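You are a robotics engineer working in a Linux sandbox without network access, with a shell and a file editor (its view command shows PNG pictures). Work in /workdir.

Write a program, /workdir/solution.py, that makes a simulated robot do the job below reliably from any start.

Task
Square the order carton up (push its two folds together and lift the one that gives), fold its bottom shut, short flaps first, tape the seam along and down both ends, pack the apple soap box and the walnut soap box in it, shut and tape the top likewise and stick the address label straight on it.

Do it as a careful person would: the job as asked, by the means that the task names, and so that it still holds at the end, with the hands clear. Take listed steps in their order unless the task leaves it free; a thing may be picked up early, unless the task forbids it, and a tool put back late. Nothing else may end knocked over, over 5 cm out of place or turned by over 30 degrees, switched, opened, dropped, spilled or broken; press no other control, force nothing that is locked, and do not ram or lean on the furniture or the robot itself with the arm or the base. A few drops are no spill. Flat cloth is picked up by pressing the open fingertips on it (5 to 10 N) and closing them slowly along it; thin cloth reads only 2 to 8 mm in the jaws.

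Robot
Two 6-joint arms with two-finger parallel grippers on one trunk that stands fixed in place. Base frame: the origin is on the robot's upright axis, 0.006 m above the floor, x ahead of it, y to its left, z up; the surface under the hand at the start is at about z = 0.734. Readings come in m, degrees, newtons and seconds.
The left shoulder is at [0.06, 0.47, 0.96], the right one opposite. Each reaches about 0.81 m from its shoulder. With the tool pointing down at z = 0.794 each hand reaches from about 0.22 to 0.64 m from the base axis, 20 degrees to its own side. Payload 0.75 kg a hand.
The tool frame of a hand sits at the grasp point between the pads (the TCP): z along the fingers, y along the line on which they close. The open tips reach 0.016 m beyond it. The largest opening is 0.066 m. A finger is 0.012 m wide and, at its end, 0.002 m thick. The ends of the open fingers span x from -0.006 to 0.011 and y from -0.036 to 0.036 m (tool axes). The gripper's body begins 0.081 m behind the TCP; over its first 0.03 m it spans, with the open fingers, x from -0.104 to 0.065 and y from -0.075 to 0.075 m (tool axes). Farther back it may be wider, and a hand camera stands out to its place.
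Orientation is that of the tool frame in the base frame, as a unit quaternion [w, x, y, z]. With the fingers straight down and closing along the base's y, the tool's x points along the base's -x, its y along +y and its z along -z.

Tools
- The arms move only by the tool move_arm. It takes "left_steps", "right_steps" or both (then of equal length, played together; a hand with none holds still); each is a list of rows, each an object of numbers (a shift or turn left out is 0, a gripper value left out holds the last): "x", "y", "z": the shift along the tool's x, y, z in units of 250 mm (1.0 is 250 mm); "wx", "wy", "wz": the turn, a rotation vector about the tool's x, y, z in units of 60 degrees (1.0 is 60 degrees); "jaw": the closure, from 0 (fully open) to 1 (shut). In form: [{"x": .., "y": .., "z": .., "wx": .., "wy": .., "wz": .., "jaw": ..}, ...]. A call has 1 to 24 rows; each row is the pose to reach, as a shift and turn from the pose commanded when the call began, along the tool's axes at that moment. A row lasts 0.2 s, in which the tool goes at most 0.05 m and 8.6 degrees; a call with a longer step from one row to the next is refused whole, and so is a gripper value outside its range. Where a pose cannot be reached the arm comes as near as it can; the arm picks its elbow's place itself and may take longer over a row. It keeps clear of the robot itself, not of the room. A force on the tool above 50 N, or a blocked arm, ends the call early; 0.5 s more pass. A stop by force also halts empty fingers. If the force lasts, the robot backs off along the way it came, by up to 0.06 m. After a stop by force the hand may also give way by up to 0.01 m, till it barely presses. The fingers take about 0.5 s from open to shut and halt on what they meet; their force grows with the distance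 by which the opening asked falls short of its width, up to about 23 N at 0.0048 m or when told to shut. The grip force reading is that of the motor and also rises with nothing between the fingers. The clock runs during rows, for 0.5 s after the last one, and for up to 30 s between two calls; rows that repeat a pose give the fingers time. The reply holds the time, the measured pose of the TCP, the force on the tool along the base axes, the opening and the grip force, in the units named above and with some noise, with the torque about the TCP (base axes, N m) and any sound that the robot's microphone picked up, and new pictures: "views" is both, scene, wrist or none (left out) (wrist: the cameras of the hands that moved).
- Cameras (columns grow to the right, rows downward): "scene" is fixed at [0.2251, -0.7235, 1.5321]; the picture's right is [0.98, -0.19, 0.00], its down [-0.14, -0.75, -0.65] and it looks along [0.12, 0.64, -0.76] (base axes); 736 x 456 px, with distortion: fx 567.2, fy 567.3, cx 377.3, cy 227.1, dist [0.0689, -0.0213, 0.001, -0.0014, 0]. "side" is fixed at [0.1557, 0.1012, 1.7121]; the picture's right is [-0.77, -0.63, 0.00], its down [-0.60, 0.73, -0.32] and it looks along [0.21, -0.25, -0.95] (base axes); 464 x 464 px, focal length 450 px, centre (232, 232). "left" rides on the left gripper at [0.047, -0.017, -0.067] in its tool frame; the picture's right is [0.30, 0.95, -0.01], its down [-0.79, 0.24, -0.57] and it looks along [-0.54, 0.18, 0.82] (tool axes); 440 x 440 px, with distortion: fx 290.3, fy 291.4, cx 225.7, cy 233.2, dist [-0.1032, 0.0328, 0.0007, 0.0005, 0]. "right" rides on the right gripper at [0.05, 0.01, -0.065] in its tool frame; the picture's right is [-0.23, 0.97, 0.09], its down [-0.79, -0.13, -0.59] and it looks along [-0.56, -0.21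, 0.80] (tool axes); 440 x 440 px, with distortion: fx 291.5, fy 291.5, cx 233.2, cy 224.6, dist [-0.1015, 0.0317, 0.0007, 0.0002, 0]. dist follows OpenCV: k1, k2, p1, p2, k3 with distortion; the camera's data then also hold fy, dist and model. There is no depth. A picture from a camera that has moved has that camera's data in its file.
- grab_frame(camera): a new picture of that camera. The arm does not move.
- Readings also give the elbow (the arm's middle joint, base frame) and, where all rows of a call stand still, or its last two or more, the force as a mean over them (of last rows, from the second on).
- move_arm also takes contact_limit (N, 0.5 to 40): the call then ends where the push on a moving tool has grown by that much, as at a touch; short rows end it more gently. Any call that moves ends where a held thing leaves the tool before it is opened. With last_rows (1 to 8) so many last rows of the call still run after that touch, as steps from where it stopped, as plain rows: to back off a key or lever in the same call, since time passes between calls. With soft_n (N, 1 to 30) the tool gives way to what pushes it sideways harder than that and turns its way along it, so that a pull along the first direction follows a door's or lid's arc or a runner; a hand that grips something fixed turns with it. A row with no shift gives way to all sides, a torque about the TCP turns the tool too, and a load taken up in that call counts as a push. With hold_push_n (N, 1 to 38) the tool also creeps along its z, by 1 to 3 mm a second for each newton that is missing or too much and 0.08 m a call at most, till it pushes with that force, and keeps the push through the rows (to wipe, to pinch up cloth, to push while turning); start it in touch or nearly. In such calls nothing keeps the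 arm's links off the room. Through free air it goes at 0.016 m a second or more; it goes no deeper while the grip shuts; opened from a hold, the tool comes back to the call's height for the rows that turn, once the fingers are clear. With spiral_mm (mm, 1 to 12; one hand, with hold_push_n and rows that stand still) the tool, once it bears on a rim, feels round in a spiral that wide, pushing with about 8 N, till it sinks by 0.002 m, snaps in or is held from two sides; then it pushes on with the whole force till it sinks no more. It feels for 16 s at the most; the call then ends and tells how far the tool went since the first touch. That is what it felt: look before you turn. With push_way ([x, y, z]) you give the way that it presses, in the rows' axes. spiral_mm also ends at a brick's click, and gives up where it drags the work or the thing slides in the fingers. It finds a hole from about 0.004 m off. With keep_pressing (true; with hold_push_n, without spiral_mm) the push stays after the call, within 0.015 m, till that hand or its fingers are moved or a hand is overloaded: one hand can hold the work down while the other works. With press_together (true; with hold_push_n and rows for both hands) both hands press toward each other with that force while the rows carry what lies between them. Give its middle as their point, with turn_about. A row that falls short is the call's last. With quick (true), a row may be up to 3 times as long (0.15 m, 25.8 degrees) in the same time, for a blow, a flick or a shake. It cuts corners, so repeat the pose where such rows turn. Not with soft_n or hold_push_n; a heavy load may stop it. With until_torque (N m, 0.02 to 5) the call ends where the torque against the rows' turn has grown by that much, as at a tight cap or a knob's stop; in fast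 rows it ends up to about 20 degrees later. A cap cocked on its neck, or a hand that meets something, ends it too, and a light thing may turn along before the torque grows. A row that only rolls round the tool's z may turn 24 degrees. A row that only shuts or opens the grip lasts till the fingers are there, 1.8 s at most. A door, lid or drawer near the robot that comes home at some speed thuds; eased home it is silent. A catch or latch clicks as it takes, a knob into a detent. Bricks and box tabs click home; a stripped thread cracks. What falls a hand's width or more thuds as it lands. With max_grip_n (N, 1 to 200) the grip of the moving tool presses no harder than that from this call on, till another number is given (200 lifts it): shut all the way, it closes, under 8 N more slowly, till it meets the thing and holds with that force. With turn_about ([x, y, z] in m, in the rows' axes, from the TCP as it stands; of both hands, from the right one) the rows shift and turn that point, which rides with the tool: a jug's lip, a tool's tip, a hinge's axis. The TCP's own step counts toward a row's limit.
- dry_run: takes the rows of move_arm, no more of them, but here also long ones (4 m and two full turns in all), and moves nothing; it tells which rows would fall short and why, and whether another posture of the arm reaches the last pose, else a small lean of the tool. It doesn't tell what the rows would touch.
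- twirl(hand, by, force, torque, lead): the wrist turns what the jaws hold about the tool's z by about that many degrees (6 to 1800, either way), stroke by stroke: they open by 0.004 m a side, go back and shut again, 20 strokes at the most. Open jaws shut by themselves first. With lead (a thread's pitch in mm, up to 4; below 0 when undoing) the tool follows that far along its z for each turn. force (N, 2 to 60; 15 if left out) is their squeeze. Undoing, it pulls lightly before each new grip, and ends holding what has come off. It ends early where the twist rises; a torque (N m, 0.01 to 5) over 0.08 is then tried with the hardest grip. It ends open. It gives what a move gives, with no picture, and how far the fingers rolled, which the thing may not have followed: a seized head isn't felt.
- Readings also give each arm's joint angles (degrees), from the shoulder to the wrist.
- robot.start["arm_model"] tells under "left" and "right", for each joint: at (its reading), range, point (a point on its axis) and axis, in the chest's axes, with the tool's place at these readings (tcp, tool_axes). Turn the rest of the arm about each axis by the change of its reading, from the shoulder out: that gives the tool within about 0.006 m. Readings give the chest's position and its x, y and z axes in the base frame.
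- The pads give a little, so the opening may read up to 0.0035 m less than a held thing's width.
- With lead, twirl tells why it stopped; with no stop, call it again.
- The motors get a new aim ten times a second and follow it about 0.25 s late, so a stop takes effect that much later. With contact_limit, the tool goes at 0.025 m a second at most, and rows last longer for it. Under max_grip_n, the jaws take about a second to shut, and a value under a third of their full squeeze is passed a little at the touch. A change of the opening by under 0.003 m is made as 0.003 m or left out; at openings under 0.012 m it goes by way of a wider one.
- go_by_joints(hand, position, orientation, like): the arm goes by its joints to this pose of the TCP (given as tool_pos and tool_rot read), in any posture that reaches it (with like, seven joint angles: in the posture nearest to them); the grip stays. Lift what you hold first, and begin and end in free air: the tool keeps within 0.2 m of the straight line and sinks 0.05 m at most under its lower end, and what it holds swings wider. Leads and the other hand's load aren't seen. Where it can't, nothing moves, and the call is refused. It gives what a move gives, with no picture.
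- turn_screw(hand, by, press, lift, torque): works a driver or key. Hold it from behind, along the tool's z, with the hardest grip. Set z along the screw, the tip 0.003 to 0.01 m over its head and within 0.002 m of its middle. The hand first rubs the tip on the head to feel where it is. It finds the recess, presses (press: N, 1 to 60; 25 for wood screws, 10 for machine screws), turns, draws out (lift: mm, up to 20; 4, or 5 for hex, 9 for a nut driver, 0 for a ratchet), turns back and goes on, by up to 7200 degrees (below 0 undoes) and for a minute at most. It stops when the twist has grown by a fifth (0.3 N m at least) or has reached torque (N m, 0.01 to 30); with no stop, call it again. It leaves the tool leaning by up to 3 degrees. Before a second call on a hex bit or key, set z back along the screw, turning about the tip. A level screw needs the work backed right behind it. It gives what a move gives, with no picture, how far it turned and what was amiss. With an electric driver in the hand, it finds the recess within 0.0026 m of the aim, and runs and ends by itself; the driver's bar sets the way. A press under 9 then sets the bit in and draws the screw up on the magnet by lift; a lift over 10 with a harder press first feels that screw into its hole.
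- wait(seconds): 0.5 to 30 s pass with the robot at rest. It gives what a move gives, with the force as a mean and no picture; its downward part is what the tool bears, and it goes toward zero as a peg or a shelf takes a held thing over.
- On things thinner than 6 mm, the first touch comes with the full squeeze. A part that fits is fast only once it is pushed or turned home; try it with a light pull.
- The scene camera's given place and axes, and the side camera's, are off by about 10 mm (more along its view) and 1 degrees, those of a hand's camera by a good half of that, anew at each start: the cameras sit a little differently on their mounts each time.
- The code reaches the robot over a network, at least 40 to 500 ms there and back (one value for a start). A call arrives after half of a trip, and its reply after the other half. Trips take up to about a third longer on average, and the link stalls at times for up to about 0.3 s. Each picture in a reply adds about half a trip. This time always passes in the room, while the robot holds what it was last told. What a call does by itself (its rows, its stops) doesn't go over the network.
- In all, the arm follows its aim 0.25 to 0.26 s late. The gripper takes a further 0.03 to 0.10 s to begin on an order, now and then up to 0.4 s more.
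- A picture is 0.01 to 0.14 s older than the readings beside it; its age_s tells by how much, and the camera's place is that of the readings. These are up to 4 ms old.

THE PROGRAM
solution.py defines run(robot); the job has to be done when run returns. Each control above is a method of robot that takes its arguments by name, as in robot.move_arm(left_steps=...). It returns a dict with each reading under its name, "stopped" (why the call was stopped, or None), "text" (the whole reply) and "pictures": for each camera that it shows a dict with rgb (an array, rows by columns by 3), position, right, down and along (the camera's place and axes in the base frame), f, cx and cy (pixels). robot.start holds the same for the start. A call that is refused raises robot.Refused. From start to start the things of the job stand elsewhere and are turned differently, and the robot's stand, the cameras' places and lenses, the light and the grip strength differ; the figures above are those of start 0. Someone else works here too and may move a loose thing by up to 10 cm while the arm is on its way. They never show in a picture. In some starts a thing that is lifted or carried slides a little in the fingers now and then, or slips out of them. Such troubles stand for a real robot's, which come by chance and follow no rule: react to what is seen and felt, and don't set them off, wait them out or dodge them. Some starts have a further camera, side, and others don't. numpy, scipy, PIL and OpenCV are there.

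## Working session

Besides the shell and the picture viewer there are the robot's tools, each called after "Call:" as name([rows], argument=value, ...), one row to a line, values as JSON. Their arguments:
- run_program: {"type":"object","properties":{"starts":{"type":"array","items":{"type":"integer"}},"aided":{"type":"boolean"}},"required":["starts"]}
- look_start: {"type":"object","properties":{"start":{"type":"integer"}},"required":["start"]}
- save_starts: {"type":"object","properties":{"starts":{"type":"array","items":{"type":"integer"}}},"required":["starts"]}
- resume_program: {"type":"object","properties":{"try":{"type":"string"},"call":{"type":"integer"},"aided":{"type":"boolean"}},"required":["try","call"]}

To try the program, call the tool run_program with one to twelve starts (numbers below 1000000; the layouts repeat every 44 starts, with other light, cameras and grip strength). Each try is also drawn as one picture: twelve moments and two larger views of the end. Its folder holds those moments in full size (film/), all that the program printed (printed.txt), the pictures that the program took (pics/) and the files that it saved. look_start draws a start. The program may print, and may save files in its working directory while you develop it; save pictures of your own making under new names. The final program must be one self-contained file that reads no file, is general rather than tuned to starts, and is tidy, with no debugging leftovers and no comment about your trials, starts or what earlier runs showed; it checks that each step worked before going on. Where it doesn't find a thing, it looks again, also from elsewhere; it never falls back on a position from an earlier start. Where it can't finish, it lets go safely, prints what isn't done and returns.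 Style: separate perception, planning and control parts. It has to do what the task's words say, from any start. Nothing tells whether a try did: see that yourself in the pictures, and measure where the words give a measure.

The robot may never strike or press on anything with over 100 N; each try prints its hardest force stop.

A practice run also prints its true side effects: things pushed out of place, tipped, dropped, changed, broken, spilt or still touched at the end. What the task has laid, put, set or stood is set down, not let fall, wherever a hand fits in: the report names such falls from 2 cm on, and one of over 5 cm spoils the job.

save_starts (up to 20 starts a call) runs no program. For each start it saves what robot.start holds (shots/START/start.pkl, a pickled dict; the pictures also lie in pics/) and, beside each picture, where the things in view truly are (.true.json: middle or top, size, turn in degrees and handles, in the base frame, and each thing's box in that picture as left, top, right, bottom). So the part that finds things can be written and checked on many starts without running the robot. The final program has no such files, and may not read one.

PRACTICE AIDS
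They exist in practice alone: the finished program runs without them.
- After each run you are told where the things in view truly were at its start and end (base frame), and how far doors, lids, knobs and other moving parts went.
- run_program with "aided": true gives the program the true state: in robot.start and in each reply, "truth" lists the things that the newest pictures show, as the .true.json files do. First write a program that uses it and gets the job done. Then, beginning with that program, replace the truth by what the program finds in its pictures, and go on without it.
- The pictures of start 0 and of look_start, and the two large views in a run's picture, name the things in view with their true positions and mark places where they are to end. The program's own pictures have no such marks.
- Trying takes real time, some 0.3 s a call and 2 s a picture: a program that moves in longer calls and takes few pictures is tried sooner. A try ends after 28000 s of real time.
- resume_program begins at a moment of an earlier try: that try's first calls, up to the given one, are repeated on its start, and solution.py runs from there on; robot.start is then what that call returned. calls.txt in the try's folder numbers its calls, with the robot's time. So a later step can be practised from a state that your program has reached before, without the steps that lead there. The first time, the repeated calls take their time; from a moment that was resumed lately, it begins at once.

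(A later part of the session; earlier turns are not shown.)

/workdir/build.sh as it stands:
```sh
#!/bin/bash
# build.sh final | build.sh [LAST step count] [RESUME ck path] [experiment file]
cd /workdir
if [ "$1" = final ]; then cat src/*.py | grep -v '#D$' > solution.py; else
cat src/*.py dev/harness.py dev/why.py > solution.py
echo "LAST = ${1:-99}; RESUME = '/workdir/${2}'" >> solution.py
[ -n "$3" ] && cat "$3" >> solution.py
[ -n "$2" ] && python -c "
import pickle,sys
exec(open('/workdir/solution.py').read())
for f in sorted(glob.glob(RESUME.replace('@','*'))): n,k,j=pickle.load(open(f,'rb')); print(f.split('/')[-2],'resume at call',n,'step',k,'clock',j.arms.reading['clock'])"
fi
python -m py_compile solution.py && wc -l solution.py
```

```bash
cd /workdir && cat src/40_things.py && cat dev/harness.py && cat dev/moves.py
```

```text
# ======================================================================================
# Perception: models of the things
# ======================================================================================

class Thing:
    """A thing on the table: x, y and yaw tell where, table how high the table is."""

    local_outline, local_solids, tint, cost = None, None, None, 0.0

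    def __init__(self, x, y, yaw, table):
        self.x, self.y, self.yaw, self.table = x, y, yaw, table

    def changed(self, **values):
        other = copy.copy(self)
        vars(other).update(values)
        return other

    @property
    def place(self):
        return np.array([self.x, self.y, self.table])

    @property
    def T(self):
        return pose(self.place, spin(2, np.radians(self.yaw)))

    def moved(self, by, turn=0.0):
        return self.changed(x=self.x + by[0], y=self.y + by[1], yaw=self.yaw + turn)

    def outline(self):
        return self.local_outline.at(self.T)

    def solids(self):
        return self.local_solids.at(self.T)

    def patches(self):
        """Points at which the thing shows its tint."""
        solids = self.solids()
        return np.concatenate([Boxes(solids.T, solids.half * part).corners() for part in (0.85, 0.65)]).reshape(-1, 3)


LENGTH, WIDTH, HEIGHT, FLAP, CARD = 0.22, 0.15, 0.101, 0.075, 0.004
SHORT, LONG = (1, 3), (0, 2)
HINGES = np.array([HEIGHT / 2, HEIGHT / 2 - CARD] * 2)
WALLS = np.array([LENGTH, WIDTH] * 2)
PANELS = np.array([(w / 2, CARD / 2, h) for w, h in zip(WALLS, HINGES)] + [(w / 2 - 0.003, CARD / 2, FLAP / 2) for w in WALLS] * 2)


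class Carton(Thing):
    """The carton, standing. Its own x runs along the seam and its z up.

    Walls 0 to 3 face -y, +x, +y and -x. corner is the angle between walls (90 when square), flap0 to flap3 tell how
    far the upper flaps are folded in, and below how far the lower ones are (0, or 90 when shut).
    """

    tint = (-0.36, -0.08), (-0.62, -0.16), (3.9, 9)
    edges = [Outline.box(half, 0.0105) for half in PANELS]
    local_outline = Outline.joined(edges)
    panel_of = np.repeat(np.arange(12), [len(e.points) for e in edges])
    corner, below, flap0, flap1, flap2, flap3, taped = 90.0, 0.0, 0.0, 0.0, 0.0, 0.0, False

    def folded(self, flaps=SHORT + LONG, angle=90.0):
        return self.changed(**{f"flap{k}": angle for k in flaps})

    @property
    def flaps(self):
        return np.array([self.flap0, self.flap1, self.flap2, self.flap3])

    @property
    def middle(self):
        """The frame in the middle of the four walls."""
        return self.T @ pose((HEIGHT / 2 + (CARD / 2 if self.below else FLAP)) * UP)

    def walls(self):
        """Frames in the middle of the walls, with y inward."""
        side, turned = WIDTH / 2 * heading(self.corner), np.radians([0, self.corner, 180, 180 + self.corner])
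        return self.middle @ pose([-side, LENGTH / 2 * X, side, -LENGTH / 2 * X], spin(2, turned)) @ pose(-CARD / 2 * Y)

    def hinges(self):
        """Frames in the middle of the upper flaps' creases, with x along them and y inward."""
        return self.walls() @ pose(np.outer(HINGES, UP))

    def solids(self):
        walls = self.walls()
        upper = walls @ pose(np.outer(HINGES, UP), spin(0, -np.radians(self.flaps))) @ pose(FLAP / 2 * UP)
        lower = walls @ pose(np.outer(-HINGES, UP), spin(0, np.radians(self.below))) @ pose(-FLAP / 2 * UP)
        return Boxes(np.concatenate([walls, upper, lower]), PANELS)

    def outline(self):
        """The panels' edges; where one panel runs on flat into the next, the edge faces nowhere."""
        T, local = self.solids().T[self.panel_of], self.local_outline
        R = np.swapaxes(T[:, :3, :3], 1, 2)
        rim, wall, level = local.faces.sum(1), self.panel_of % 4, self.panel_of // 4
        bend = np.where((level == 1) & (rim[:, 2] == 1) & self.taped, 0, 90.0)
        bend = np.where(rim[:, 2] == np.choose(level, [1, -1, 9]), abs(self.flaps[wall]), bend)
        bend = np.where(rim[:, 2] == np.choose(level, [-1, 9, 1]), self.below, bend)
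        bend = np.where((level == 0) & (rim[:, 0] == (-1) ** wall), self.corner, bend)
        return Outline((local.points[:, None] @ R)[:, 0] + T[:, :3, 3], (local.along[:, None] @ R)[:, 0],
                       local.faces @ R * (bend > 20)[:, None, None])


class LyingCarton(Carton):
    """The carton lying on wall 0, flat or opened up. x and y tell where that wall's middle is, and yaw points to the
    fold that lifts. Its "upper" flaps are the bottom's."""

    corner = 2.0

    @property
    def middle(self):
        return self.T @ pose(CARD * UP, spin(0, np.pi / 2)) @ pose(WIDTH / 2 * heading(self.corner))


class Unexplored(Thing):
    """The space that things may fill, as long as they have not been found."""

    local_solids = Boxes.spanning((0.2, 1, -1, 1, 0, 0.09), (0.6, 1, -0.7, 0.4, 0, 0.29))


class Soap(Thing):
    """A soap box; size is its extent along its own x and y and upward."""

    tints = {"apple": ((-0.07, 0.35), (-1.0, -0.3), (3.9, 9)), "walnut": ((-0.42, -0.14), (0.17, 0.6), (3.5, 9))}
    size = (0.08, 0.054, 0.03)
    hold, drag = (0, 0, 0.015), 0.0  # where the fingertips take it to put it aside, and what pull that needs
    breadth, gap, squeeze, weight = 0.054, OPEN, 12, 1.0  # between the fingers, shut and open; in newtons

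    def solids(self):
        return Boxes((self.T @ pose(self.size[2] / 2 * UP))[None], np.array([self.size]) / 2)

    def outline(self):
        box = self.solids()
        return Outline.box(box.half[0], 0.005).at(box.T[0])


class Feeder(Thing):
    """The label feeder; the label sticks out along its -y."""

    tint = (-0.16, 0.12), (-0.12, 0.16), (0, 9)
    top, label_front = 0.0755, -0.083
    local_solids = Boxes.spanning((-0.0595, 0.0595, -0.049, 0.058, 0, 0.073), (-0.038, 0.038, -0.083, -0.049, 0.0735, 0.075))
    local_outline = Outline.joined([Outline.box(local_solids.half[0], 0.007).at(local_solids.T[0]), Outline.polygon(
        [(-0.038, -0.083, 0.0755), (0.038, -0.083, 0.0755), (0.038, 0.031, 0.0755), (-0.038, 0.031, 0.0755)], 0.006)])

    def patches(self):
        """On its grey top and the white label."""
        return apply(self.T, [(x, y, self.top) for x in spread(0.05, 0.025) for y in spread(0.04, 0.02)])


class Label(Thing):
    """The address label. table is the height of its middle; it slopes down along its y, and droops to one side."""

    tint = (-0.14, 0.1), (-0.15, 0.12), (4.9, 9)
    length, slope, droop = 0.114, 0.0, 0.0
    local_solids = Boxes.spanning((-0.038, 0.038, -0.057, 0.057, -0.001, -0.0002))
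    local_outline = Outline.polygon([(-0.038, -0.057, 0), (0.038, -0.057, 0), (0.038, 0.057, 0), (-0.038, 0.057, 0)], 0.004)

    @property
    def T(self):
        return super().T @ pose(R=rotation(X, -self.slope) @ rotation(Y, self.droop))


class Leaflet(Thing):
    """The instruction sheet, which leans back along its y."""

    tint = (-0.12, 0.1), (-0.15, 0.12), (4.9, 9)
    sheet = pose((0, -0.0965, 0), spin(0, np.radians(62.5)))
    local_solids = Boxes.spanning((-0.21, 0.21, 0, 0.297, -0.004, 0)).at(sheet)
    local_outline = Outline.polygon([(-0.21, 0, 0), (0.21, 0, 0), (0.21, 0.297, 0), (-0.21, 0.297, 0)], 0.012).at(sheet)


class Gun(Thing):
    """The tape gun, lying on its side plate. Its x runs from the handle's end to the roller."""

    tint = (-3, -0.7), (-0.9, 0.3), (0, 9)
    roll, roller = np.array([(0.0393, 0.0104, 0.029), (0.141, -0.049, 0.029)])
    hold, drag = (-0.05, -0.0173, 0.018), 3.0
    breadth, gap, squeeze, weight = 0.022, 0.05, 200, 3.5
    handle = Boxes.spanning((-0.152, -0.022, -0.0285, -0.0061, 0.015, 0.041))
    local_solids = (Boxes(pose(roll - 0.003 * UP, spin(2, np.radians([0, 60, 120]))), np.array([(0.047, 0.027, 0.025)] * 3))
                    + handle + Boxes.spanning((0.11, 0.152, -0.06, -0.022, 0, 0.053)))
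    local_outline = Outline.joined([Outline.circle(roll + 0.0235 * UP, 0.0535, 40), Outline.circle(roll + 0.0245 * UP, 0.0371, 36),
                                    Outline.circle(roll + 0.028 * UP, 0.0138, 10), Outline.circle(roller + 0.027 * UP, 0.0125, 10),
                                    Outline.box(handle.half[0], 0.006).at(handle.T[0])])

    def patches(self):
        """On the red handle and the red hub."""
        return Outline.joined([Outline.line((-0.145, -0.0175, 0.035), (-0.05, -0.0175, 0.035), 8),
                               Outline.circle(self.roll + 0.025 * UP, 0.022, 8)]).at(self.T).points


class HeldGun(Gun):
    """The tape gun in the hand. The tool holds its handle at x and aside, y above the side plate, leaning back by yaw."""

    tool, aside = np.eye(4), -0.0173

    def __init__(self, yaw):
        self.x, self.y, self.yaw = -0.038, 0.029, yaw

    @property
    def grip(self):
        return pose((self.x, self.aside, self.y), axes(leaning(-X, self.yaw), -Y))

    @property
    def T(self):
        return self.tool @ inverse(self.grip)


# ---- dev harness ----
import pickle, sys, types, traceback, time, glob, os
np.set_printoptions(precision=3, suppress=True, linewidth=200)
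_m = types.ModuleType('sol'); sys.modules['sol'] = _m
for _k, _v in list(globals().items()):
    if isinstance(_v, type) and _v.__module__ == Worker.__module__ or _k == 'Worker': setattr(_m, _k, _v)
for _v in list(vars(_m).values()):
    if isinstance(_v, type): _v.__module__ = 'sol'
class Proxy:
    def __init__(s, r): s.r = r; s.start = r.start; s.Refused = r.Refused; s.n = 0; s.truth = {}; s.fresh = set(); s.note(r.start); s.job = None; s.log = open('log.pkl', 'wb'); s.nv = 0
    def note(s, r):
        for t in r.get('truth') or []: n = t['name'].replace('order carton ', ''); s.truth[n] = t; s.fresh.add(n)
    def __getattr__(s, name):
        def call(**k):
            s.n += 1; r = getattr(s.r, name)(**k)
            if name != 'grab_frame': s.fresh = set()
            s.note(r); a = s.job.arms
            if name == 'grab_frame':
                c = k['camera']; pic = dict(r['pictures'][c]); pic['rgb'] = cv2.imencode('.png', pic['rgb'], [cv2.IMWRITE_PNG_COMPRESSION, 1])[1]
                e = dict(n=s.n, cam=c, pic=pic, truth=r.get('truth'), read={k: v for k, v in a.reading.items() if k not in ('pictures', 'text', 'truth')}, force=dict(a.force), things={n: (type(t).__name__, vars(t)) for n, t in s.job.things.items()}, cal=s.job.calibration.x, seats=getattr(s.job.calibration, 'seats', None), cams=s.job.calibration.cameras)
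            else:
                e = dict(n=s.n, call=name, read={k: v for k, v in r.items() if k not in ('pictures', 'truth')}, hands=[h for h in HANDS if h + '_steps' in k])
                if r.get('stopped') or r.get('heard'): D('!', r.get('stopped') or '', r.get('heard') or '')
            pickle.dump(e, s.log); s.log.flush()
            return r
        return call
_dbg = None
def D(*a):
    _dbg.write('%d %.0fs ' % (PX.n, PX.job.arms.reading['clock']) + ' '.join(str(np.round(x, 3) if isinstance(x, float) else x) for x in a) + '\n'); _dbg.flush()
def TR(tag=''):
    T = PX.truth; S = sorted(PX.fresh)
    D('  >>', tag, ' '.join(''.join(w[0] for w in n.replace('back', 'K').split()) + '=%.0f' % T[n]['now'] for n in S if abs(T[n].get('now', 0)) > 2 and n not in ('back wall', 'right wall')), *[(n[:8], T[n]['centre'], T[n].get('yaw'), T[n].get('tilt')) for n in SHOW if n in S])
def ST(*hands):
    a = PX.job.arms
    for h in hands or HANDS: D('  ', h[0], a.pose(h)[:3, 3], 'err', ((a.pose(h) - a.target(h))[:3, 3] * 1e3).round(), '%.0fdeg' % effort(a.pose(h), a.target(h), 9, 1), 'F', a.reading[h + '_wrist_force'], 'gap', a.opening(h))
def DRAW(tag, views, *things):
    ims = []
    for v in views:
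        im = v.rgb.copy(); im[~v.clear, 2] = im[~v.clear, 2] // 2 + 70; P = np.vstack([t.outline().points[v.sees(t.outline(), t.solids())] for t in things]); u = v.project(P)
        u = u if len(u) else np.zeros((1, 2)); lo, hi = np.clip(u.min(0) - 25, 0, v.size - 60).astype(int), np.clip(u.max(0) + 25, 60, v.size).astype(int); sc = 500 / (hi - lo).max()
        im = cv2.warpAffine(im, np.array([[sc, 0, -sc * lo[0]], [0, sc, -sc * lo[1]]]), (500, 500), flags=cv2.INTER_CUBIC)
        for p in (u - lo) * sc:
            if abs(p).max() < 3000: cv2.circle(im, tuple((p * 8).astype(int)), 7, (0, 255, 0), -1, cv2.LINE_AA, 3)
        cv2.putText(im, '%d %s' % (PX.n, tag), (3, 15), 0, .5, (255, 255, 255)); ims.append(im)
    cv2.imwrite('d%03d_%s.jpg' % (PX.n, tag), np.hstack(ims)[:, :, ::-1])
TRUE = {'carton': 'order carton', 'feeder': 'label feeder', 'gun': 'red tape gun', 'apple': 'apple soap box', 'walnut': 'walnut soap box', 'label': 'address label'}
def CMP(name, t, views):
    g = PX.truth.get(TRUE.get(name)); o = ''
    if g and (TRUE[name] in PX.fresh or name == 'feeder'):
        C = t.solids().T[[0, 2], :3, 3] if name == 'carton' else [t.place + UP * g['size'][2] / 2]
        o = ('err', min(((c - g['centre']) * 1e3 for c in C), key=np.linalg.norm).round(), '%.1f' % wrap(t.yaw - g['yaw'], 180))
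    D('  see', name, {k: round(float(v), 3 if k in 'xytable' else 1) for k, v in vars(t).items() if np.isscalar(v)}, 'agr', [(round(float(a), 2), int(n)) for a, n in (agreement(t, [v]) for v in views)], 'res %.2f' % resemblance(t, views), *o); DRAW(name, views, t)
def CK(tag):
    j = PX.job; keep = j.robot; j.robot = j.arms.robot = None; views = vars(j).pop('views', None)
    pickle.dump((PX.n, STEP[0], j), open('ck_%s.pkl' % tag, 'wb')); j.robot = j.arms.robot = keep; D('CK', tag)
    if views is not None: j.views = views
SHOW = ['order carton']; STEP = [0]; TRIES = 3
def run(robot):
    global PX, _dbg
    PX = Proxy(robot); _dbg = open('dbg.txt', 'w'); first = 0; t0 = time.process_time()
    if robot.start['clock'] > 0:
        PX.n, first, job = pickle.load(open(RESUME.replace('@', os.getcwd().split('_start')[-1]), 'rb')); job.robot = job.arms.robot = PX
        assert abs(job.arms.reading['clock'] - robot.start['clock']) < 40, (job.arms.reading['clock'], robot.start['clock'])
        if 'left_tool_pos' in robot.start: job.arms.reading = robot.start
    else: job = Job(PX)
    PX.job = job; STEP[0] = first
    try:
        for k, (words, step) in list(enumerate(job.steps()))[first:LAST]:
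            STEP[0] = k; D('=====', k, words)
            for attempt in range(TRIES):
                try:
                    if attempt: job.recover(); CK('%dr%d' % (k, attempt))
                    step(); break
                except (Trouble, robot.Refused) as e:
                    if attempt == TRIES - 1: raise
                    D('TROUBLE', repr(e), [l.name for l in traceback.extract_tb(e.__traceback__)][1:]); print('step', k, repr(e)[:100]); job.look(); TR()
            STEP[0] = k + 1; CK(str(k + 1))
        if 'experiment' in globals(): experiment(job)
    except Exception as e:
        D(traceback.format_exc()); print('FAILED in step', STEP[0], repr(e)[:150])
    import resource; print('clock %.0f calls %d cpu %.0f MB %d' % (job.arms.reading['clock'], PX.n, time.process_time() - t0, resource.getrusage(0).ru_maxrss / 1024))
def STEPWISE(job, motion, *phases, every=1, cams=('scene',)):
    keys = [k for k in motion.keys if k.phase in phases or not phases]
    for i in range(0, len(keys), every):
        m = copy.copy(motion); m.keys = keys[i:i + every]; job.arms.play(m); ST(*motion.hands); [job.view(c) for c in cams]; TR()
import re,sys
def moves(pat):
  for r in sorted(glob.glob('/workdir/runs/'+pat)):
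    L=open(r+'/dbg.txt').read().split('\n'); run=r.split('/')[-1]; log=[e for e in readlog(run) if 'cam' in e]; out=[]; step=0; last=None; sp=0
    for l in L:
        m=re.search(r'===== (\d+)',l)
        if m: step=m.group(1)
        if 'move the carton' in l: sp=0
        if '  spread' in l: sp+=1; n0=int(l.split()[0])
        m=re.search(r"see carton \{'x': ([-\d.]+), 'y': ([-\d.]+), 'yaw': ([-\d.]+)",l)
        if m:
            now=np.array(m.groups(),float)
            if sp>=4:
                g=next(e for e in log if e['n']>n0)['things']['carton'][1]; g=np.array([g['x'],g['y'],g['yaw']]); a=heading(g[2])[:2]; b=heading(g[2]-90)[:2]; mid=heading((g[2]+last[2])/2)[:2]
                if step!='3': out.append('s%s go(%d %d %d°) err(%d %d %d°)'%(step,1e3*(g-last)[:2]@mid,1e3*np.cross([*(g-last)[:2],0],[*mid,0])[2],g[2]-last[2],1e3*(now-g)[:2]@a,1e3*(now-g)[:2]@b,now[2]-g[2]))
            last=now; sp=0
    print(run,*out,sep=' | ')
```

```bash
cd /workdir && ./build.sh final && python -m pyflakes solution.py 2>/dev/null | head; grep -nE "\bD\(|\bPX\b|\bTR\(|\bST\(|\bCK\(|CMP\(|DRAW\(|traceback|\bos\b" solution.py | head; head -30 solution.py; free -m
```

```text
2599 solution.py
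import copy
import re
from functools import lru_cache, partial
from itertools import islice, product
from types import SimpleNamespace

import cv2
import numpy as np
from scipy import ndimage
from scipy.optimize import least_squares
from scipy.sparse.csgraph import shortest_path
from scipy.spatial.transform import Rotation

# ======================================================================================
# Geometry
# ======================================================================================

X, Y, UP = np.eye(3)


class Trouble(Exception):
    """A step could not be planned, or did not come out as it should."""


def unit(v):
    v = np.asarray(v, float)
    return v / np.linalg.norm(v, axis=-1, keepdims=True)


def level(v):
               total        used        free      shared  buff/cache   available
Mem:            3984         353        2421          13        1452        3631
Swap:              0           0           0
```

Call:
run_program(starts=[46,47,51,52])

```text
start 46: the program ran to its end; ended at 1648 s after 880 calls; force stops 0; side effects: none; picture: runs/091_start46/film.png
truly, at the start (base frame, m): order carton middle [0.387, -0.108, 0.741], turned -83.0 degrees; apple soap box middle [0.309, 0.267, 0.754], turned -171.0 degrees; order carton inside top [0.343, -0.114, 0.817], turned -83.0 degrees; walnut soap box middle [0.249, 0.131, 0.754], turned 173.0 degrees; address label middle [0.539, 0.149, 0.814], turned -124.0 degrees; order carton left bottom flap middle [0.298, -0.084, 0.747], turned to 0.0 degrees (shut 90.0, open 0.0); order carton front bottom flap middle [0.299, -0.12, 0.741], turned to 0.0 degrees (shut 90.0, open 0.0); order carton left wall middle [0.383, -0.074, 0.747], turned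 to 2.0 degrees (shut 90.0, open 0.0); label feeder middle [0.56, 0.135, 0.776], turned -124.0 degrees; order carton left top flap middle [0.467, -0.063, 0.747], turned to 0.0 degrees (shut 90.0, open 0.0); order carton back bottom flap middle [0.318, -0.268, 0.75], turned to 0.0 degrees (shut 90.0, open 0.0); order carton front top flap middle [0.475, -0.097, 0.741], turned to 0.0 degrees (shut 90.0, open 0.0); order carton back wall middle [0.406, -0.257, 0.75], turned to 178.0 degrees (shut 90.0, open 0.0); order carton right bottom flap middle [0.326, -0.303, 0.743], turned to -0.0 degrees (shut 90.0, open 0.0); order carton right wall middle [0.411, -0.292, 0.743], turned to 2.0 degrees (shut 90.0, open 0.0); order carton back top flap middle [0.494, -0.246, 0.75], turned to 0.0 degrees (shut 90.0, open 0.0)
truly, at the end (base frame, m): order carton middle [0.411, -0.063, 0.791], turned -29.0 degrees; address label middle [0.375, -0.126, 0.844], turned -121.0 degrees; red tape gun middle [0.412, -0.476, 0.768], turned -32.0 degrees; order carton back wall middle [0.342, -0.2, 0.791], turned to 92.6 degrees (shut 90.0, open 0.0); order carton back top flap middle [0.361, -0.166, 0.842], turned to 90.3 degrees (shut 90.0, open 0.0)
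truly, parts that move: order carton left bottom flap turns from 90 (shut) to 0 (open) degrees: 0 at the start, 0 to 155.6 on the way, 89.8 at the end; order carton front bottom flap turns from 90 (shut) to 0 (open) degrees: 0 at the start, 0 to 90.4 on the way, 90 at the end; order carton left wall turns from 90 (shut) to 0 (open) degrees: 2 at the start, 2 to 135 on the way, 87.4 at the end; order carton left top flap turns from 90 (shut) to 0 (open) degrees: 0 at the start, 0 to 156 on the way, 92 at the end; order carton back bottom flap turns from 90 (shut) to 0 (open) degrees: 0 at the start, 0 to 90.4 on the way, 90 at the end; order carton front top flap turns from 90 (shut) to 0 (open) degrees: 0 at the start, -3.1 to 90.4 on the way, 90.4 at the end; order carton back wall turns from 90 (shut) to 0 (open) degrees: 178 at the start, 45 to 178 on the way, 92.6 at the end; order carton right bottom flap turns from 90 (shut) to 0 (open) degrees: -0 at the start, -0 to 156.5 on the way, 89.7 at the end
Trouble: a flap doesn't give
Trouble: a flap doesn't give
Trouble: a flap doesn't give
Trouble: the flaps don't stay folded
The carton is packed, taped and labelled.

start 47: the program ran to its end; ended at 1608 s after 844 calls; force stops 0; side effects: none; picture: runs/091_start47/film.png
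truly, at the start (base frame, m): apple soap box middle [0.367, 0.352, 0.752], turned -157.0 degrees; order carton inside top [0.359, -0.091, 0.816], turned -82.0 degrees; walnut soap box middle [0.364, 0.217, 0.752], turned 119.0 degrees; address label middle [0.533, 0.139, 0.813], turned -75.0 degrees; order carton left bottom flap middle [0.314, -0.062, 0.746], turned to 0.0 degrees (shut 90.0, open 0.0); order carton left wall middle [0.398, -0.05, 0.746], turned to 2.0 degrees (shut 90.0, open 0.0); order carton front bottom flap middle [0.316, -0.098, 0.739], turned to 0.0 degrees (shut 90.0, open 0.0); order carton left top flap middle [0.482, -0.038, 0.746], turned to 0.0 degrees (shut 90.0, open 0.0); order carton front top flap middle [0.491, -0.072, 0.739], turned to 0.0 degrees (shut 90.0, open 0.0); order carton back bottom flap middle [0.337, -0.246, 0.748], turned to 0.0 degrees (shut 90.0, open 0.0); order carton back wall middle [0.425, -0.233, 0.748], turned to 178.0 degrees (shut 90.0, open 0.0); label feeder middle [0.558, 0.146, 0.775], turned -75.0 degrees; order carton right bottom flap middle [0.346, -0.28, 0.742], turned to -0.0 degrees (shut 90.0, open 0.0); order carton back top flap middle [0.513, -0.22, 0.748], turned to 0.0 degrees (shut 90.0, open 0.0); order carton right wall middle [0.43, -0.268, 0.742], turned to 2.0 degrees (shut 90.0, open 0.0); order carton right top flap middle [0.514, -0.256, 0.742], turned to -0.0 degrees (shut 90.0, open 0.0)
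truly, at the end (base frame, m): address label middle [0.422, -0.093, 0.842], turned -131.0 degrees; red tape gun middle [0.503, -0.489, 0.766], turned 11.0 degrees
truly, parts that move: order carton left bottom flap turns from 90 (shut) to 0 (open) degrees: 0 at the start, 0 to 157.1 on the way, 90 at the end; order carton left wall turns from 90 (shut) to 0 (open) degrees: 2 at the start, 2 to 135 on the way, 90 at the end; order carton front bottom flap turns from 90 (shut) to 0 (open) degrees: 0 at the start, 0 to 91.1 on the way, 90.2 at the end; order carton left top flap turns from 90 (shut) to 0 (open) degrees: 0 at the start, 0 to 155.9 on the way, 97.4 at the end; order carton front top flap turns from 90 (shut) to 0 (open) degrees: 0 at the start, -2.1 to 90.9 on the way, 90.8 at the end; order carton back bottom flap turns from 90 (shut) to 0 (open) degrees: 0 at the start, 0 to 91 on the way, 90.1 at the end; order carton back wall turns from 90 (shut) to 0 (open) degrees: 178 at the start, 45 to 178 on the way, 90 at the end; order carton right bottom flap turns from 90 (shut) to 0 (open) degrees: -0 at the start, -0.1 to 155.1 on the way, 89.8 at the end
Trouble: no way to square the carton up
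Trouble: stopped in row 13 (right hand): the held thing left the tool; the commanded pose is now the measured one
The carton is packed, taped and labelled.

start 51: the program ran to its end; ended at 1409 s after 727 calls; force stops 0; side effects: none; picture: runs/091_start51/film.png
truly, at the start (base frame, m): order carton middle [0.35, -0.126, 0.75], turned -96.0 degrees; apple soap box middle [0.344, 0.073, 0.763], turned 140.0 degrees; order carton inside top [0.306, -0.121, 0.826], turned -96.0 degrees; walnut soap box middle [0.335, 0.181, 0.763], turned 104.0 degrees; address label middle [0.511, 0.066, 0.823], turned -55.0 degrees; order carton left top flap middle [0.438, -0.1, 0.756], turned to 0.0 degrees (shut 90.0, open 0.0); order carton left wall middle [0.354, -0.091, 0.756], turned to 2.0 degrees (shut 90.0, open 0.0); order carton front top flap middle [0.438, -0.135, 0.75], turned to 0.0 degrees (shut 90.0, open 0.0); order carton back top flap middle [0.422, -0.284, 0.759], turned to 0.0 degrees (shut 90.0, open 0.0); order carton back wall middle [0.334, -0.275, 0.759], turned to 178.0 degrees (shut 90.0, open 0.0); order carton left bottom flap middle [0.269, -0.082, 0.756], turned to 0.0 degrees (shut 90.0, open 0.0); order carton front bottom flap middle [0.262, -0.116, 0.75], turned to 0.0 degrees (shut 90.0, open 0.0); order carton back bottom flap middle [0.246, -0.265, 0.759], turned to 0.0 degrees (shut 90.0, open 0.0); label feeder middle [0.532, 0.081, 0.785], turned -55.0 degrees; carton leaflet middle [0.757, -0.134, 0.881], turned -90.0 degrees; red tape gun middle [0.504, -0.538, 0.777], turned 11.0 degrees
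truly, at the end (base frame, m): order carton middle [0.467, -0.071, 0.8], turned -41.0 degrees; address label middle [0.419, -0.128, 0.853], turned -132.0 degrees; red tape gun middle [0.522, -0.535, 0.777], turned 11.0 degrees; order carton back wall middle [0.371, -0.192, 0.8], turned to 92.6 degrees (shut 90.0, open 0.0)
truly, parts that move: order carton left top flap turns from 90 (shut) to 0 (open) degrees: 0 at the start, 0 to 156.4 on the way, 92.6 at the end; order carton left wall turns from 90 (shut) to 0 (open) degrees: 2 at the start, 2 to 135 on the way, 87.4 at the end; order carton front top flap turns from 90 (shut) to 0 (open) degrees: 0 at the start, -0.4 to 90.4 on the way, 90.4 at the end; order carton back top flap turns from 90 (shut) to 0 (open) degrees: 0 at the start, -0.5 to 90.4 on the way, 90.4 at the end; order carton back wall turns from 90 (shut) to 0 (open) degrees: 178 at the start, 45 to 178 on the way, 92.6 at the end; order carton left bottom flap turns from 90 (shut) to 0 (open) degrees: 0 at the start, 0 to 155.2 on the way, 89.7 at the end; order carton front bottom flap turns from 90 (shut) to 0 (open) degrees: 0 at the start, 0 to 90.4 on the way, 90 at the end; order carton back bottom flap turns from 90 (shut) to 0 (open) degrees: 0 at the start, 0 to 90.4 on the way, 90 at the end
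Trouble: a flap doesn't give
The carton is packed, taped and labelled.

start 52: the program ran to its end; ended at 1201 s after 634 calls; force stops 0; side effects: none; picture: runs/091_start52/film.png
truly, at the start (base frame, m): order carton middle [0.473, -0.081, 0.743], turned -113.0 degrees; apple soap box middle [0.316, 0.341, 0.756], turned 160.0 degrees; order carton inside top [0.433, -0.064, 0.819], turned -113.0 degrees; walnut soap box middle [0.444, 0.149, 0.756], turned 106.0 degrees; address label middle [0.638, 0.167, 0.816], turned -87.0 degrees; order carton back bottom flap middle [0.333, -0.184, 0.752], turned to 0.0 degrees (shut 90.0, open 0.0); order carton front bottom flap middle [0.392, -0.046, 0.743], turned to 0.0 degrees (shut 90.0, open 0.0); order carton right bottom flap middle [0.322, -0.218, 0.745], turned to -0.0 degrees (shut 90.0, open 0.0); order carton left bottom flap middle [0.409, -0.015, 0.749], turned to 0.0 degrees (shut 90.0, open 0.0); order carton back wall middle [0.414, -0.219, 0.752], turned to 178.0 degrees (shut 90.0, open 0.0); order carton right wall middle [0.4, -0.251, 0.745], turned to 2.0 degrees (shut 90.0, open 0.0); order carton left wall middle [0.487, -0.049, 0.749], turned to 2.0 degrees (shut 90.0, open 0.0); label feeder middle [0.664, 0.168, 0.778], turned -87.0 degrees; order carton back top flap middle [0.496, -0.254, 0.752], turned to 0.0 degrees (shut 90.0, open 0.0); order carton front top flap middle [0.555, -0.117, 0.743], turned to 0.0 degrees (shut 90.0, open 0.0); order carton right top flap middle [0.478, -0.285, 0.745], turned to -0.0 degrees (shut 90.0, open 0.0)
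truly, at the end (base frame, m): order carton middle [0.473, -0.034, 0.793], turned -41.0 degrees; address label middle [0.425, -0.091, 0.846], turned -130.0 degrees
truly, parts that move: order carton back bottom flap turns from 90 (shut) to 0 (open) degrees: 0 at the start, -0.1 to 90.5 on the way, 90 at the end; order carton front bottom flap turns from 90 (shut) to 0 (open) degrees: 0 at the start, -0.5 to 90.4 on the way, 90.1 at the end; order carton right bottom flap turns from 90 (shut) to 0 (open) degrees: -0 at the start, -0 to 156.3 on the way, 89.7 at the end; order carton left bottom flap turns from 90 (shut) to 0 (open) degrees: 0 at the start, -0.6 to 155.7 on the way, 89.8 at the end; order carton back wall turns from 90 (shut) to 0 (open) degrees: 178 at the start, 45 to 178 on the way, 92.3 at the end; order carton right wall turns from 90 (shut) to 0 (open) degrees: 2 at the start, 2 to 135 on the way, 87.7 at the end; order carton left wall turns from 90 (shut) to 0 (open) degrees: 2 at the start, 2 to 135 on the way, 87.7 at the end; order carton back top flap turns from 90 (shut) to 0 (open) degrees: 0 at the start, -0.7 to 90.6 on the way, 90.4 at the end
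The carton is packed, taped and labelled.
```

View /workdir/runs/091_start46/film.png

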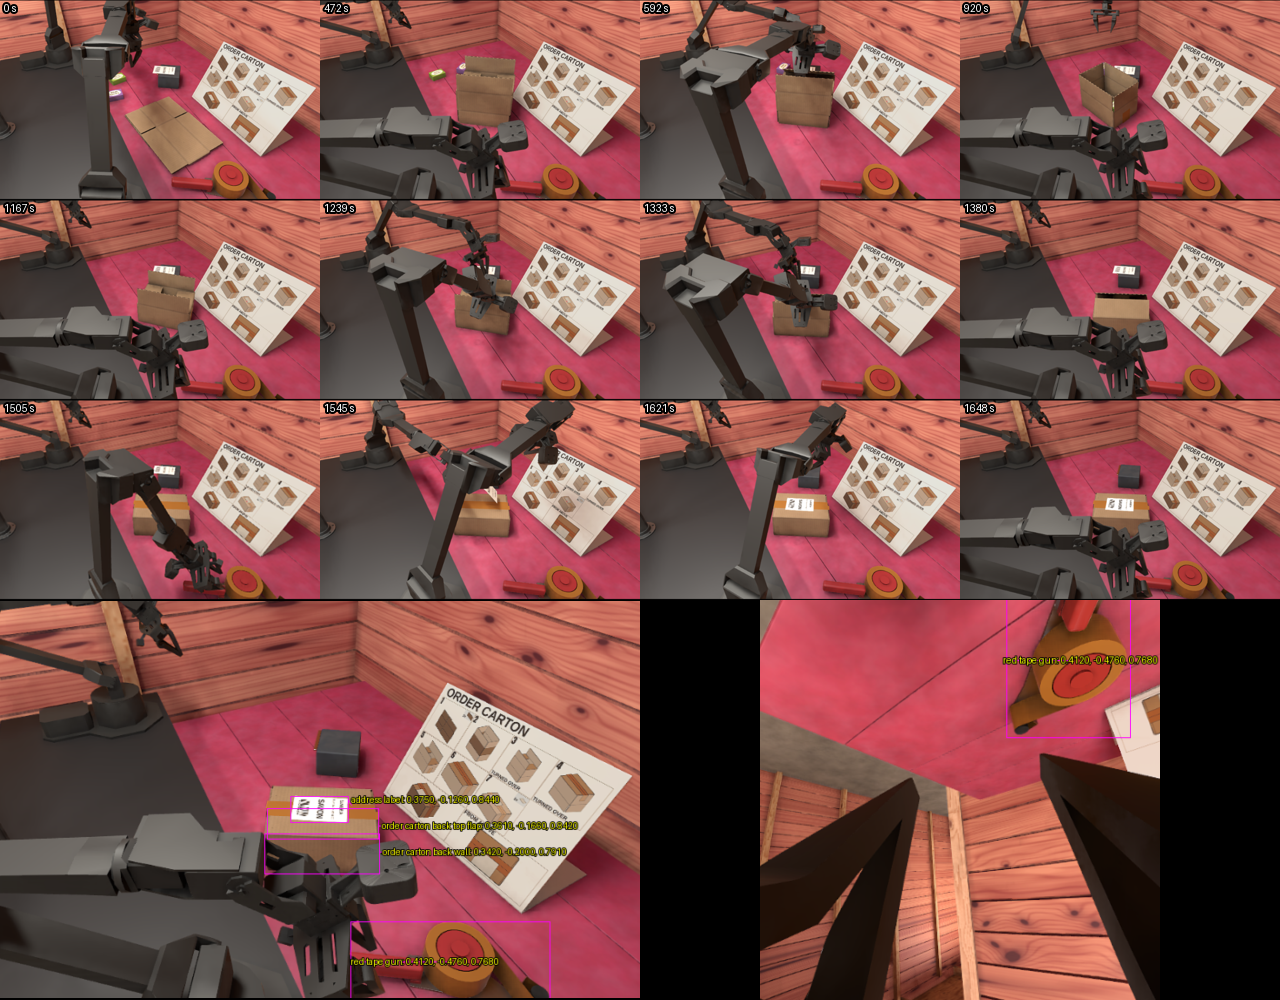

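```bash
cd /workdir; ls runs/091_start46 runs/091_start46/film; ls runs/091_start46/pics | wc -l; ls runs/091_start46/pics | tail -12; df -h /workdir | tail -1; du -sh runs
```

```text
runs/091_start46:
calls.txt
film
film.png
pics
printed.txt
solution.py

runs/091_start46/film:
00_0s.png
01_472s.png
02_592s.png
03_920s.png
04_1167s.png
05_1239s.png
06_1333s.png
07_1380s.png
08_1505s.png
09_1545s.png
10_1621s.png
11_1648s.png
624
898_scene.json
898_scene.png
899_side.json
899_side.png
900_right.json
900_right.png
909_scene.json
909_scene.png
910_side.json
910_side.png
911_right.json
911_right.png
/dev/vda        252G   13G   69G  16% /
8.8G	runs
```

```bash
cd /workdir && ls pics | head -50; echo; cat runs/091_start46/pics/911_right.json | head -c 600
```

```text
a.png
b.png
gun.png
hand.png
leaf.png
m.png
m0.png
m1.png
r.png
{"position": [0.3266, -0.4258, 0.8864], "right": [0.7318, 0.676, -0.0868], "down": [0.5954, -0.5722, 0.5641], "along": [0.3316, -0.4644, -0.8212], "f": 251.9, "cx": 211.8, "cy": 215.6, "fy": 251.9, "dist": [-0.1012, 0.0284, -0.0004, -0.0007, 0], "model": "radial", "age_s": 0.051}
```

View /workdir/pics/leaf.png

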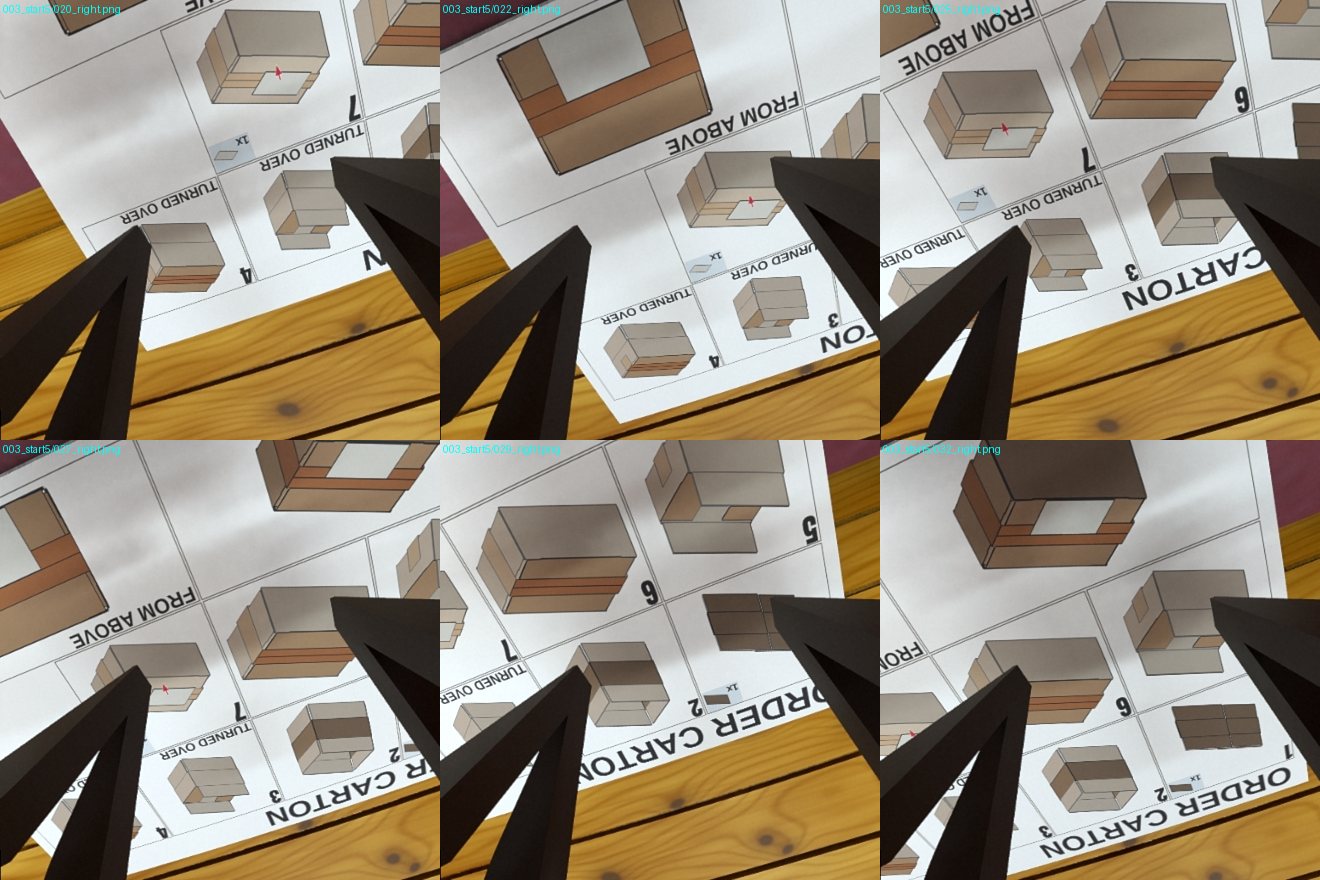

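```bash
cd /workdir && cp -r src /tmp/src_091 && cat dev/e.sh && cat dev/mock.py dev/mock_more.py dev/mockck.py | cut -c1-260
```

```text
#!/bin/bash
cd /workdir/dev && python -c "from sub import *; import sys; exec(sys.stdin.read())"
from mockbot import *
from multiprocessing import Pool
import traceback,lib
LL=pickle.load(open('/workdir/dev/layouts.pkl','rb'))
class MJob(Job):
    def look(s,*h,**k): return []
    def view(s,c,*a,**k): return Job.view(s,c,*a,**k) if a else None
    def track(s,name,*h,**e): s.things[name]=s.things[name].changed(**e); return s.things[name]
    def survey(s):
        for n in SEARCHES: s.things[n]=SEARCHES[n][0].changed(**dict(zip(('x','y','yaw','table'),LL[s.s][n])))
        s.planner.table_edge=pose((min(t.solids().corners()[...,0].min() for t in s.things.values())-.01,0,0)); s.park(*HANDS)
exec(open('/workdir/dev/mock_more.py').read())
def one(a):
    s,first,last=a; L=[]; t0=time.time(); lib.D=lambda *x:L.append(' '.join(str(list(y.values()) if isinstance(y,dict) else np.round(y,2) if isinstance(y,(float,list,np.ndarray)) else y) for y in x))
    if first:
        try: j=pickle.load(open(f'/tmp/mock_{s}_{first}.pkl','rb'))
        except FileNotFoundError: return f'{s} no state'
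    else: j=MJob(Bot(s)); j.s=s
    j.carried=getattr(j,"carried",{})
    try:
        for k,(w,step) in list(enumerate(j.steps()))[first:last]:
            import os
            if os.path.exists(f'/tmp/mock_{s}_{k+1}.pkl'): os.remove(f'/tmp/mock_{s}_{k+1}.pkl')
            step(); pickle.dump(j,open(f'/tmp/mock_{s}_{k+1}.pkl','wb'))
    except Trouble as e: L.append('TROUBLE %d '%k+str(e)); pickle.dump(j,open(f'/tmp/fail_{s}.pkl','wb'))
    except Exception: L.append(traceback.format_exc())
    if os.environ.get('G'): L=[l for l in L if re.search(os.environ['G']+'|TROUBLE|Trace',l)]
    return f'{s:2d} {j.robot.d["clock"]:.0f}s cpu{time.time()-t0:.0f} '+' | '.join(L).replace("'","").replace('np.float64','')
if __name__=='__main__':
    import os; first,last=map(int,sys.argv[1:3])
    for r in Pool(2).imap(one,[(s,first,last) for s in (list(map(int,sys.argv[3:])) or range(40))]): print(r)
Arms.pose=Arms.target
def _grip(s,hand,force=200):
    s.follow({hand: [(s.goal[hand], 0.0, s.force[hand])] * 6}); return .022 if force==200 and hand=='right' else .053 if force<20 else .001
MJob.holds=lambda *a:True
MJob.notice_changes=lambda s:False
lib.with_flaps_found=lambda c,f,v:c
lib.follow=lambda t,v,wide:t
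MJob.measure_gun=lambda s:s.look_at("left", apply(s.held.changed(tool=s.arms.pose("right")).T, Gun.roll), (0.25,0.34),0.15, unit(-seam_of(s.things["carton"])[1] - 0.75 * s.held.changed(tool=s.arms.pose("right")).T[:3, 2] - 0.7 * UP))
MJob.views=[]
lib.STEP=[0]
def _packed(s,name): s.look_at("left", s.things["carton"].place, (0.3, 0.36), 0.04); return True
MJob.packed=_packed
def _ml(s,bend):
    T = s.arms.load["left"].at(s.arms.pose("left")).T[0]; s.look_at("right", T[:3, 3], (0.2, 0.3), 0.15, unit(-T[:3, 2] - UP))
MJob.measure_label=_ml
lib.convincing=lambda *a:True
def _ta(s,name,motion,**e):
    t=Job.track_after(s,name,motion,**e); r=np.random.default_rng(s.s+int(os.environ.get('R',0))*100+int(s.robot.d['clock']))
    if motion.make is squaring: t=t.moved(r.uniform(.02,.075)*t.T[:3,0],r.normal(-1,1)).changed(corner=86)
    else: t=t.moved(r.normal(0,.003,2),r.normal(0,1))
    s.things[name]=t; return t
MJob.track_after=_ta
from mock import *
j=loadck(sys.argv[1]); j.__class__=MJob; j.s=0; b=Bot(3); b.d=dict(b.d,**j.arms.reading); b.q={h:j.arms.joints(h) for h in HANDS}; b.aim=dict(j.arms.aim); j.robot=j.arms.robot=b
t0=time.time()
lib.D=lambda *x:print('%.0fs cpu%.0f'%(b.d['clock'],time.time()-t0),*[np.round(y,3) if isinstance(y,float) else y for y in x]) if 'spread' not in str(x[0]) else 0
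for w,step in j.steps()[int(sys.argv[2]):int(sys.argv[3])]: print('==',w); step()
```

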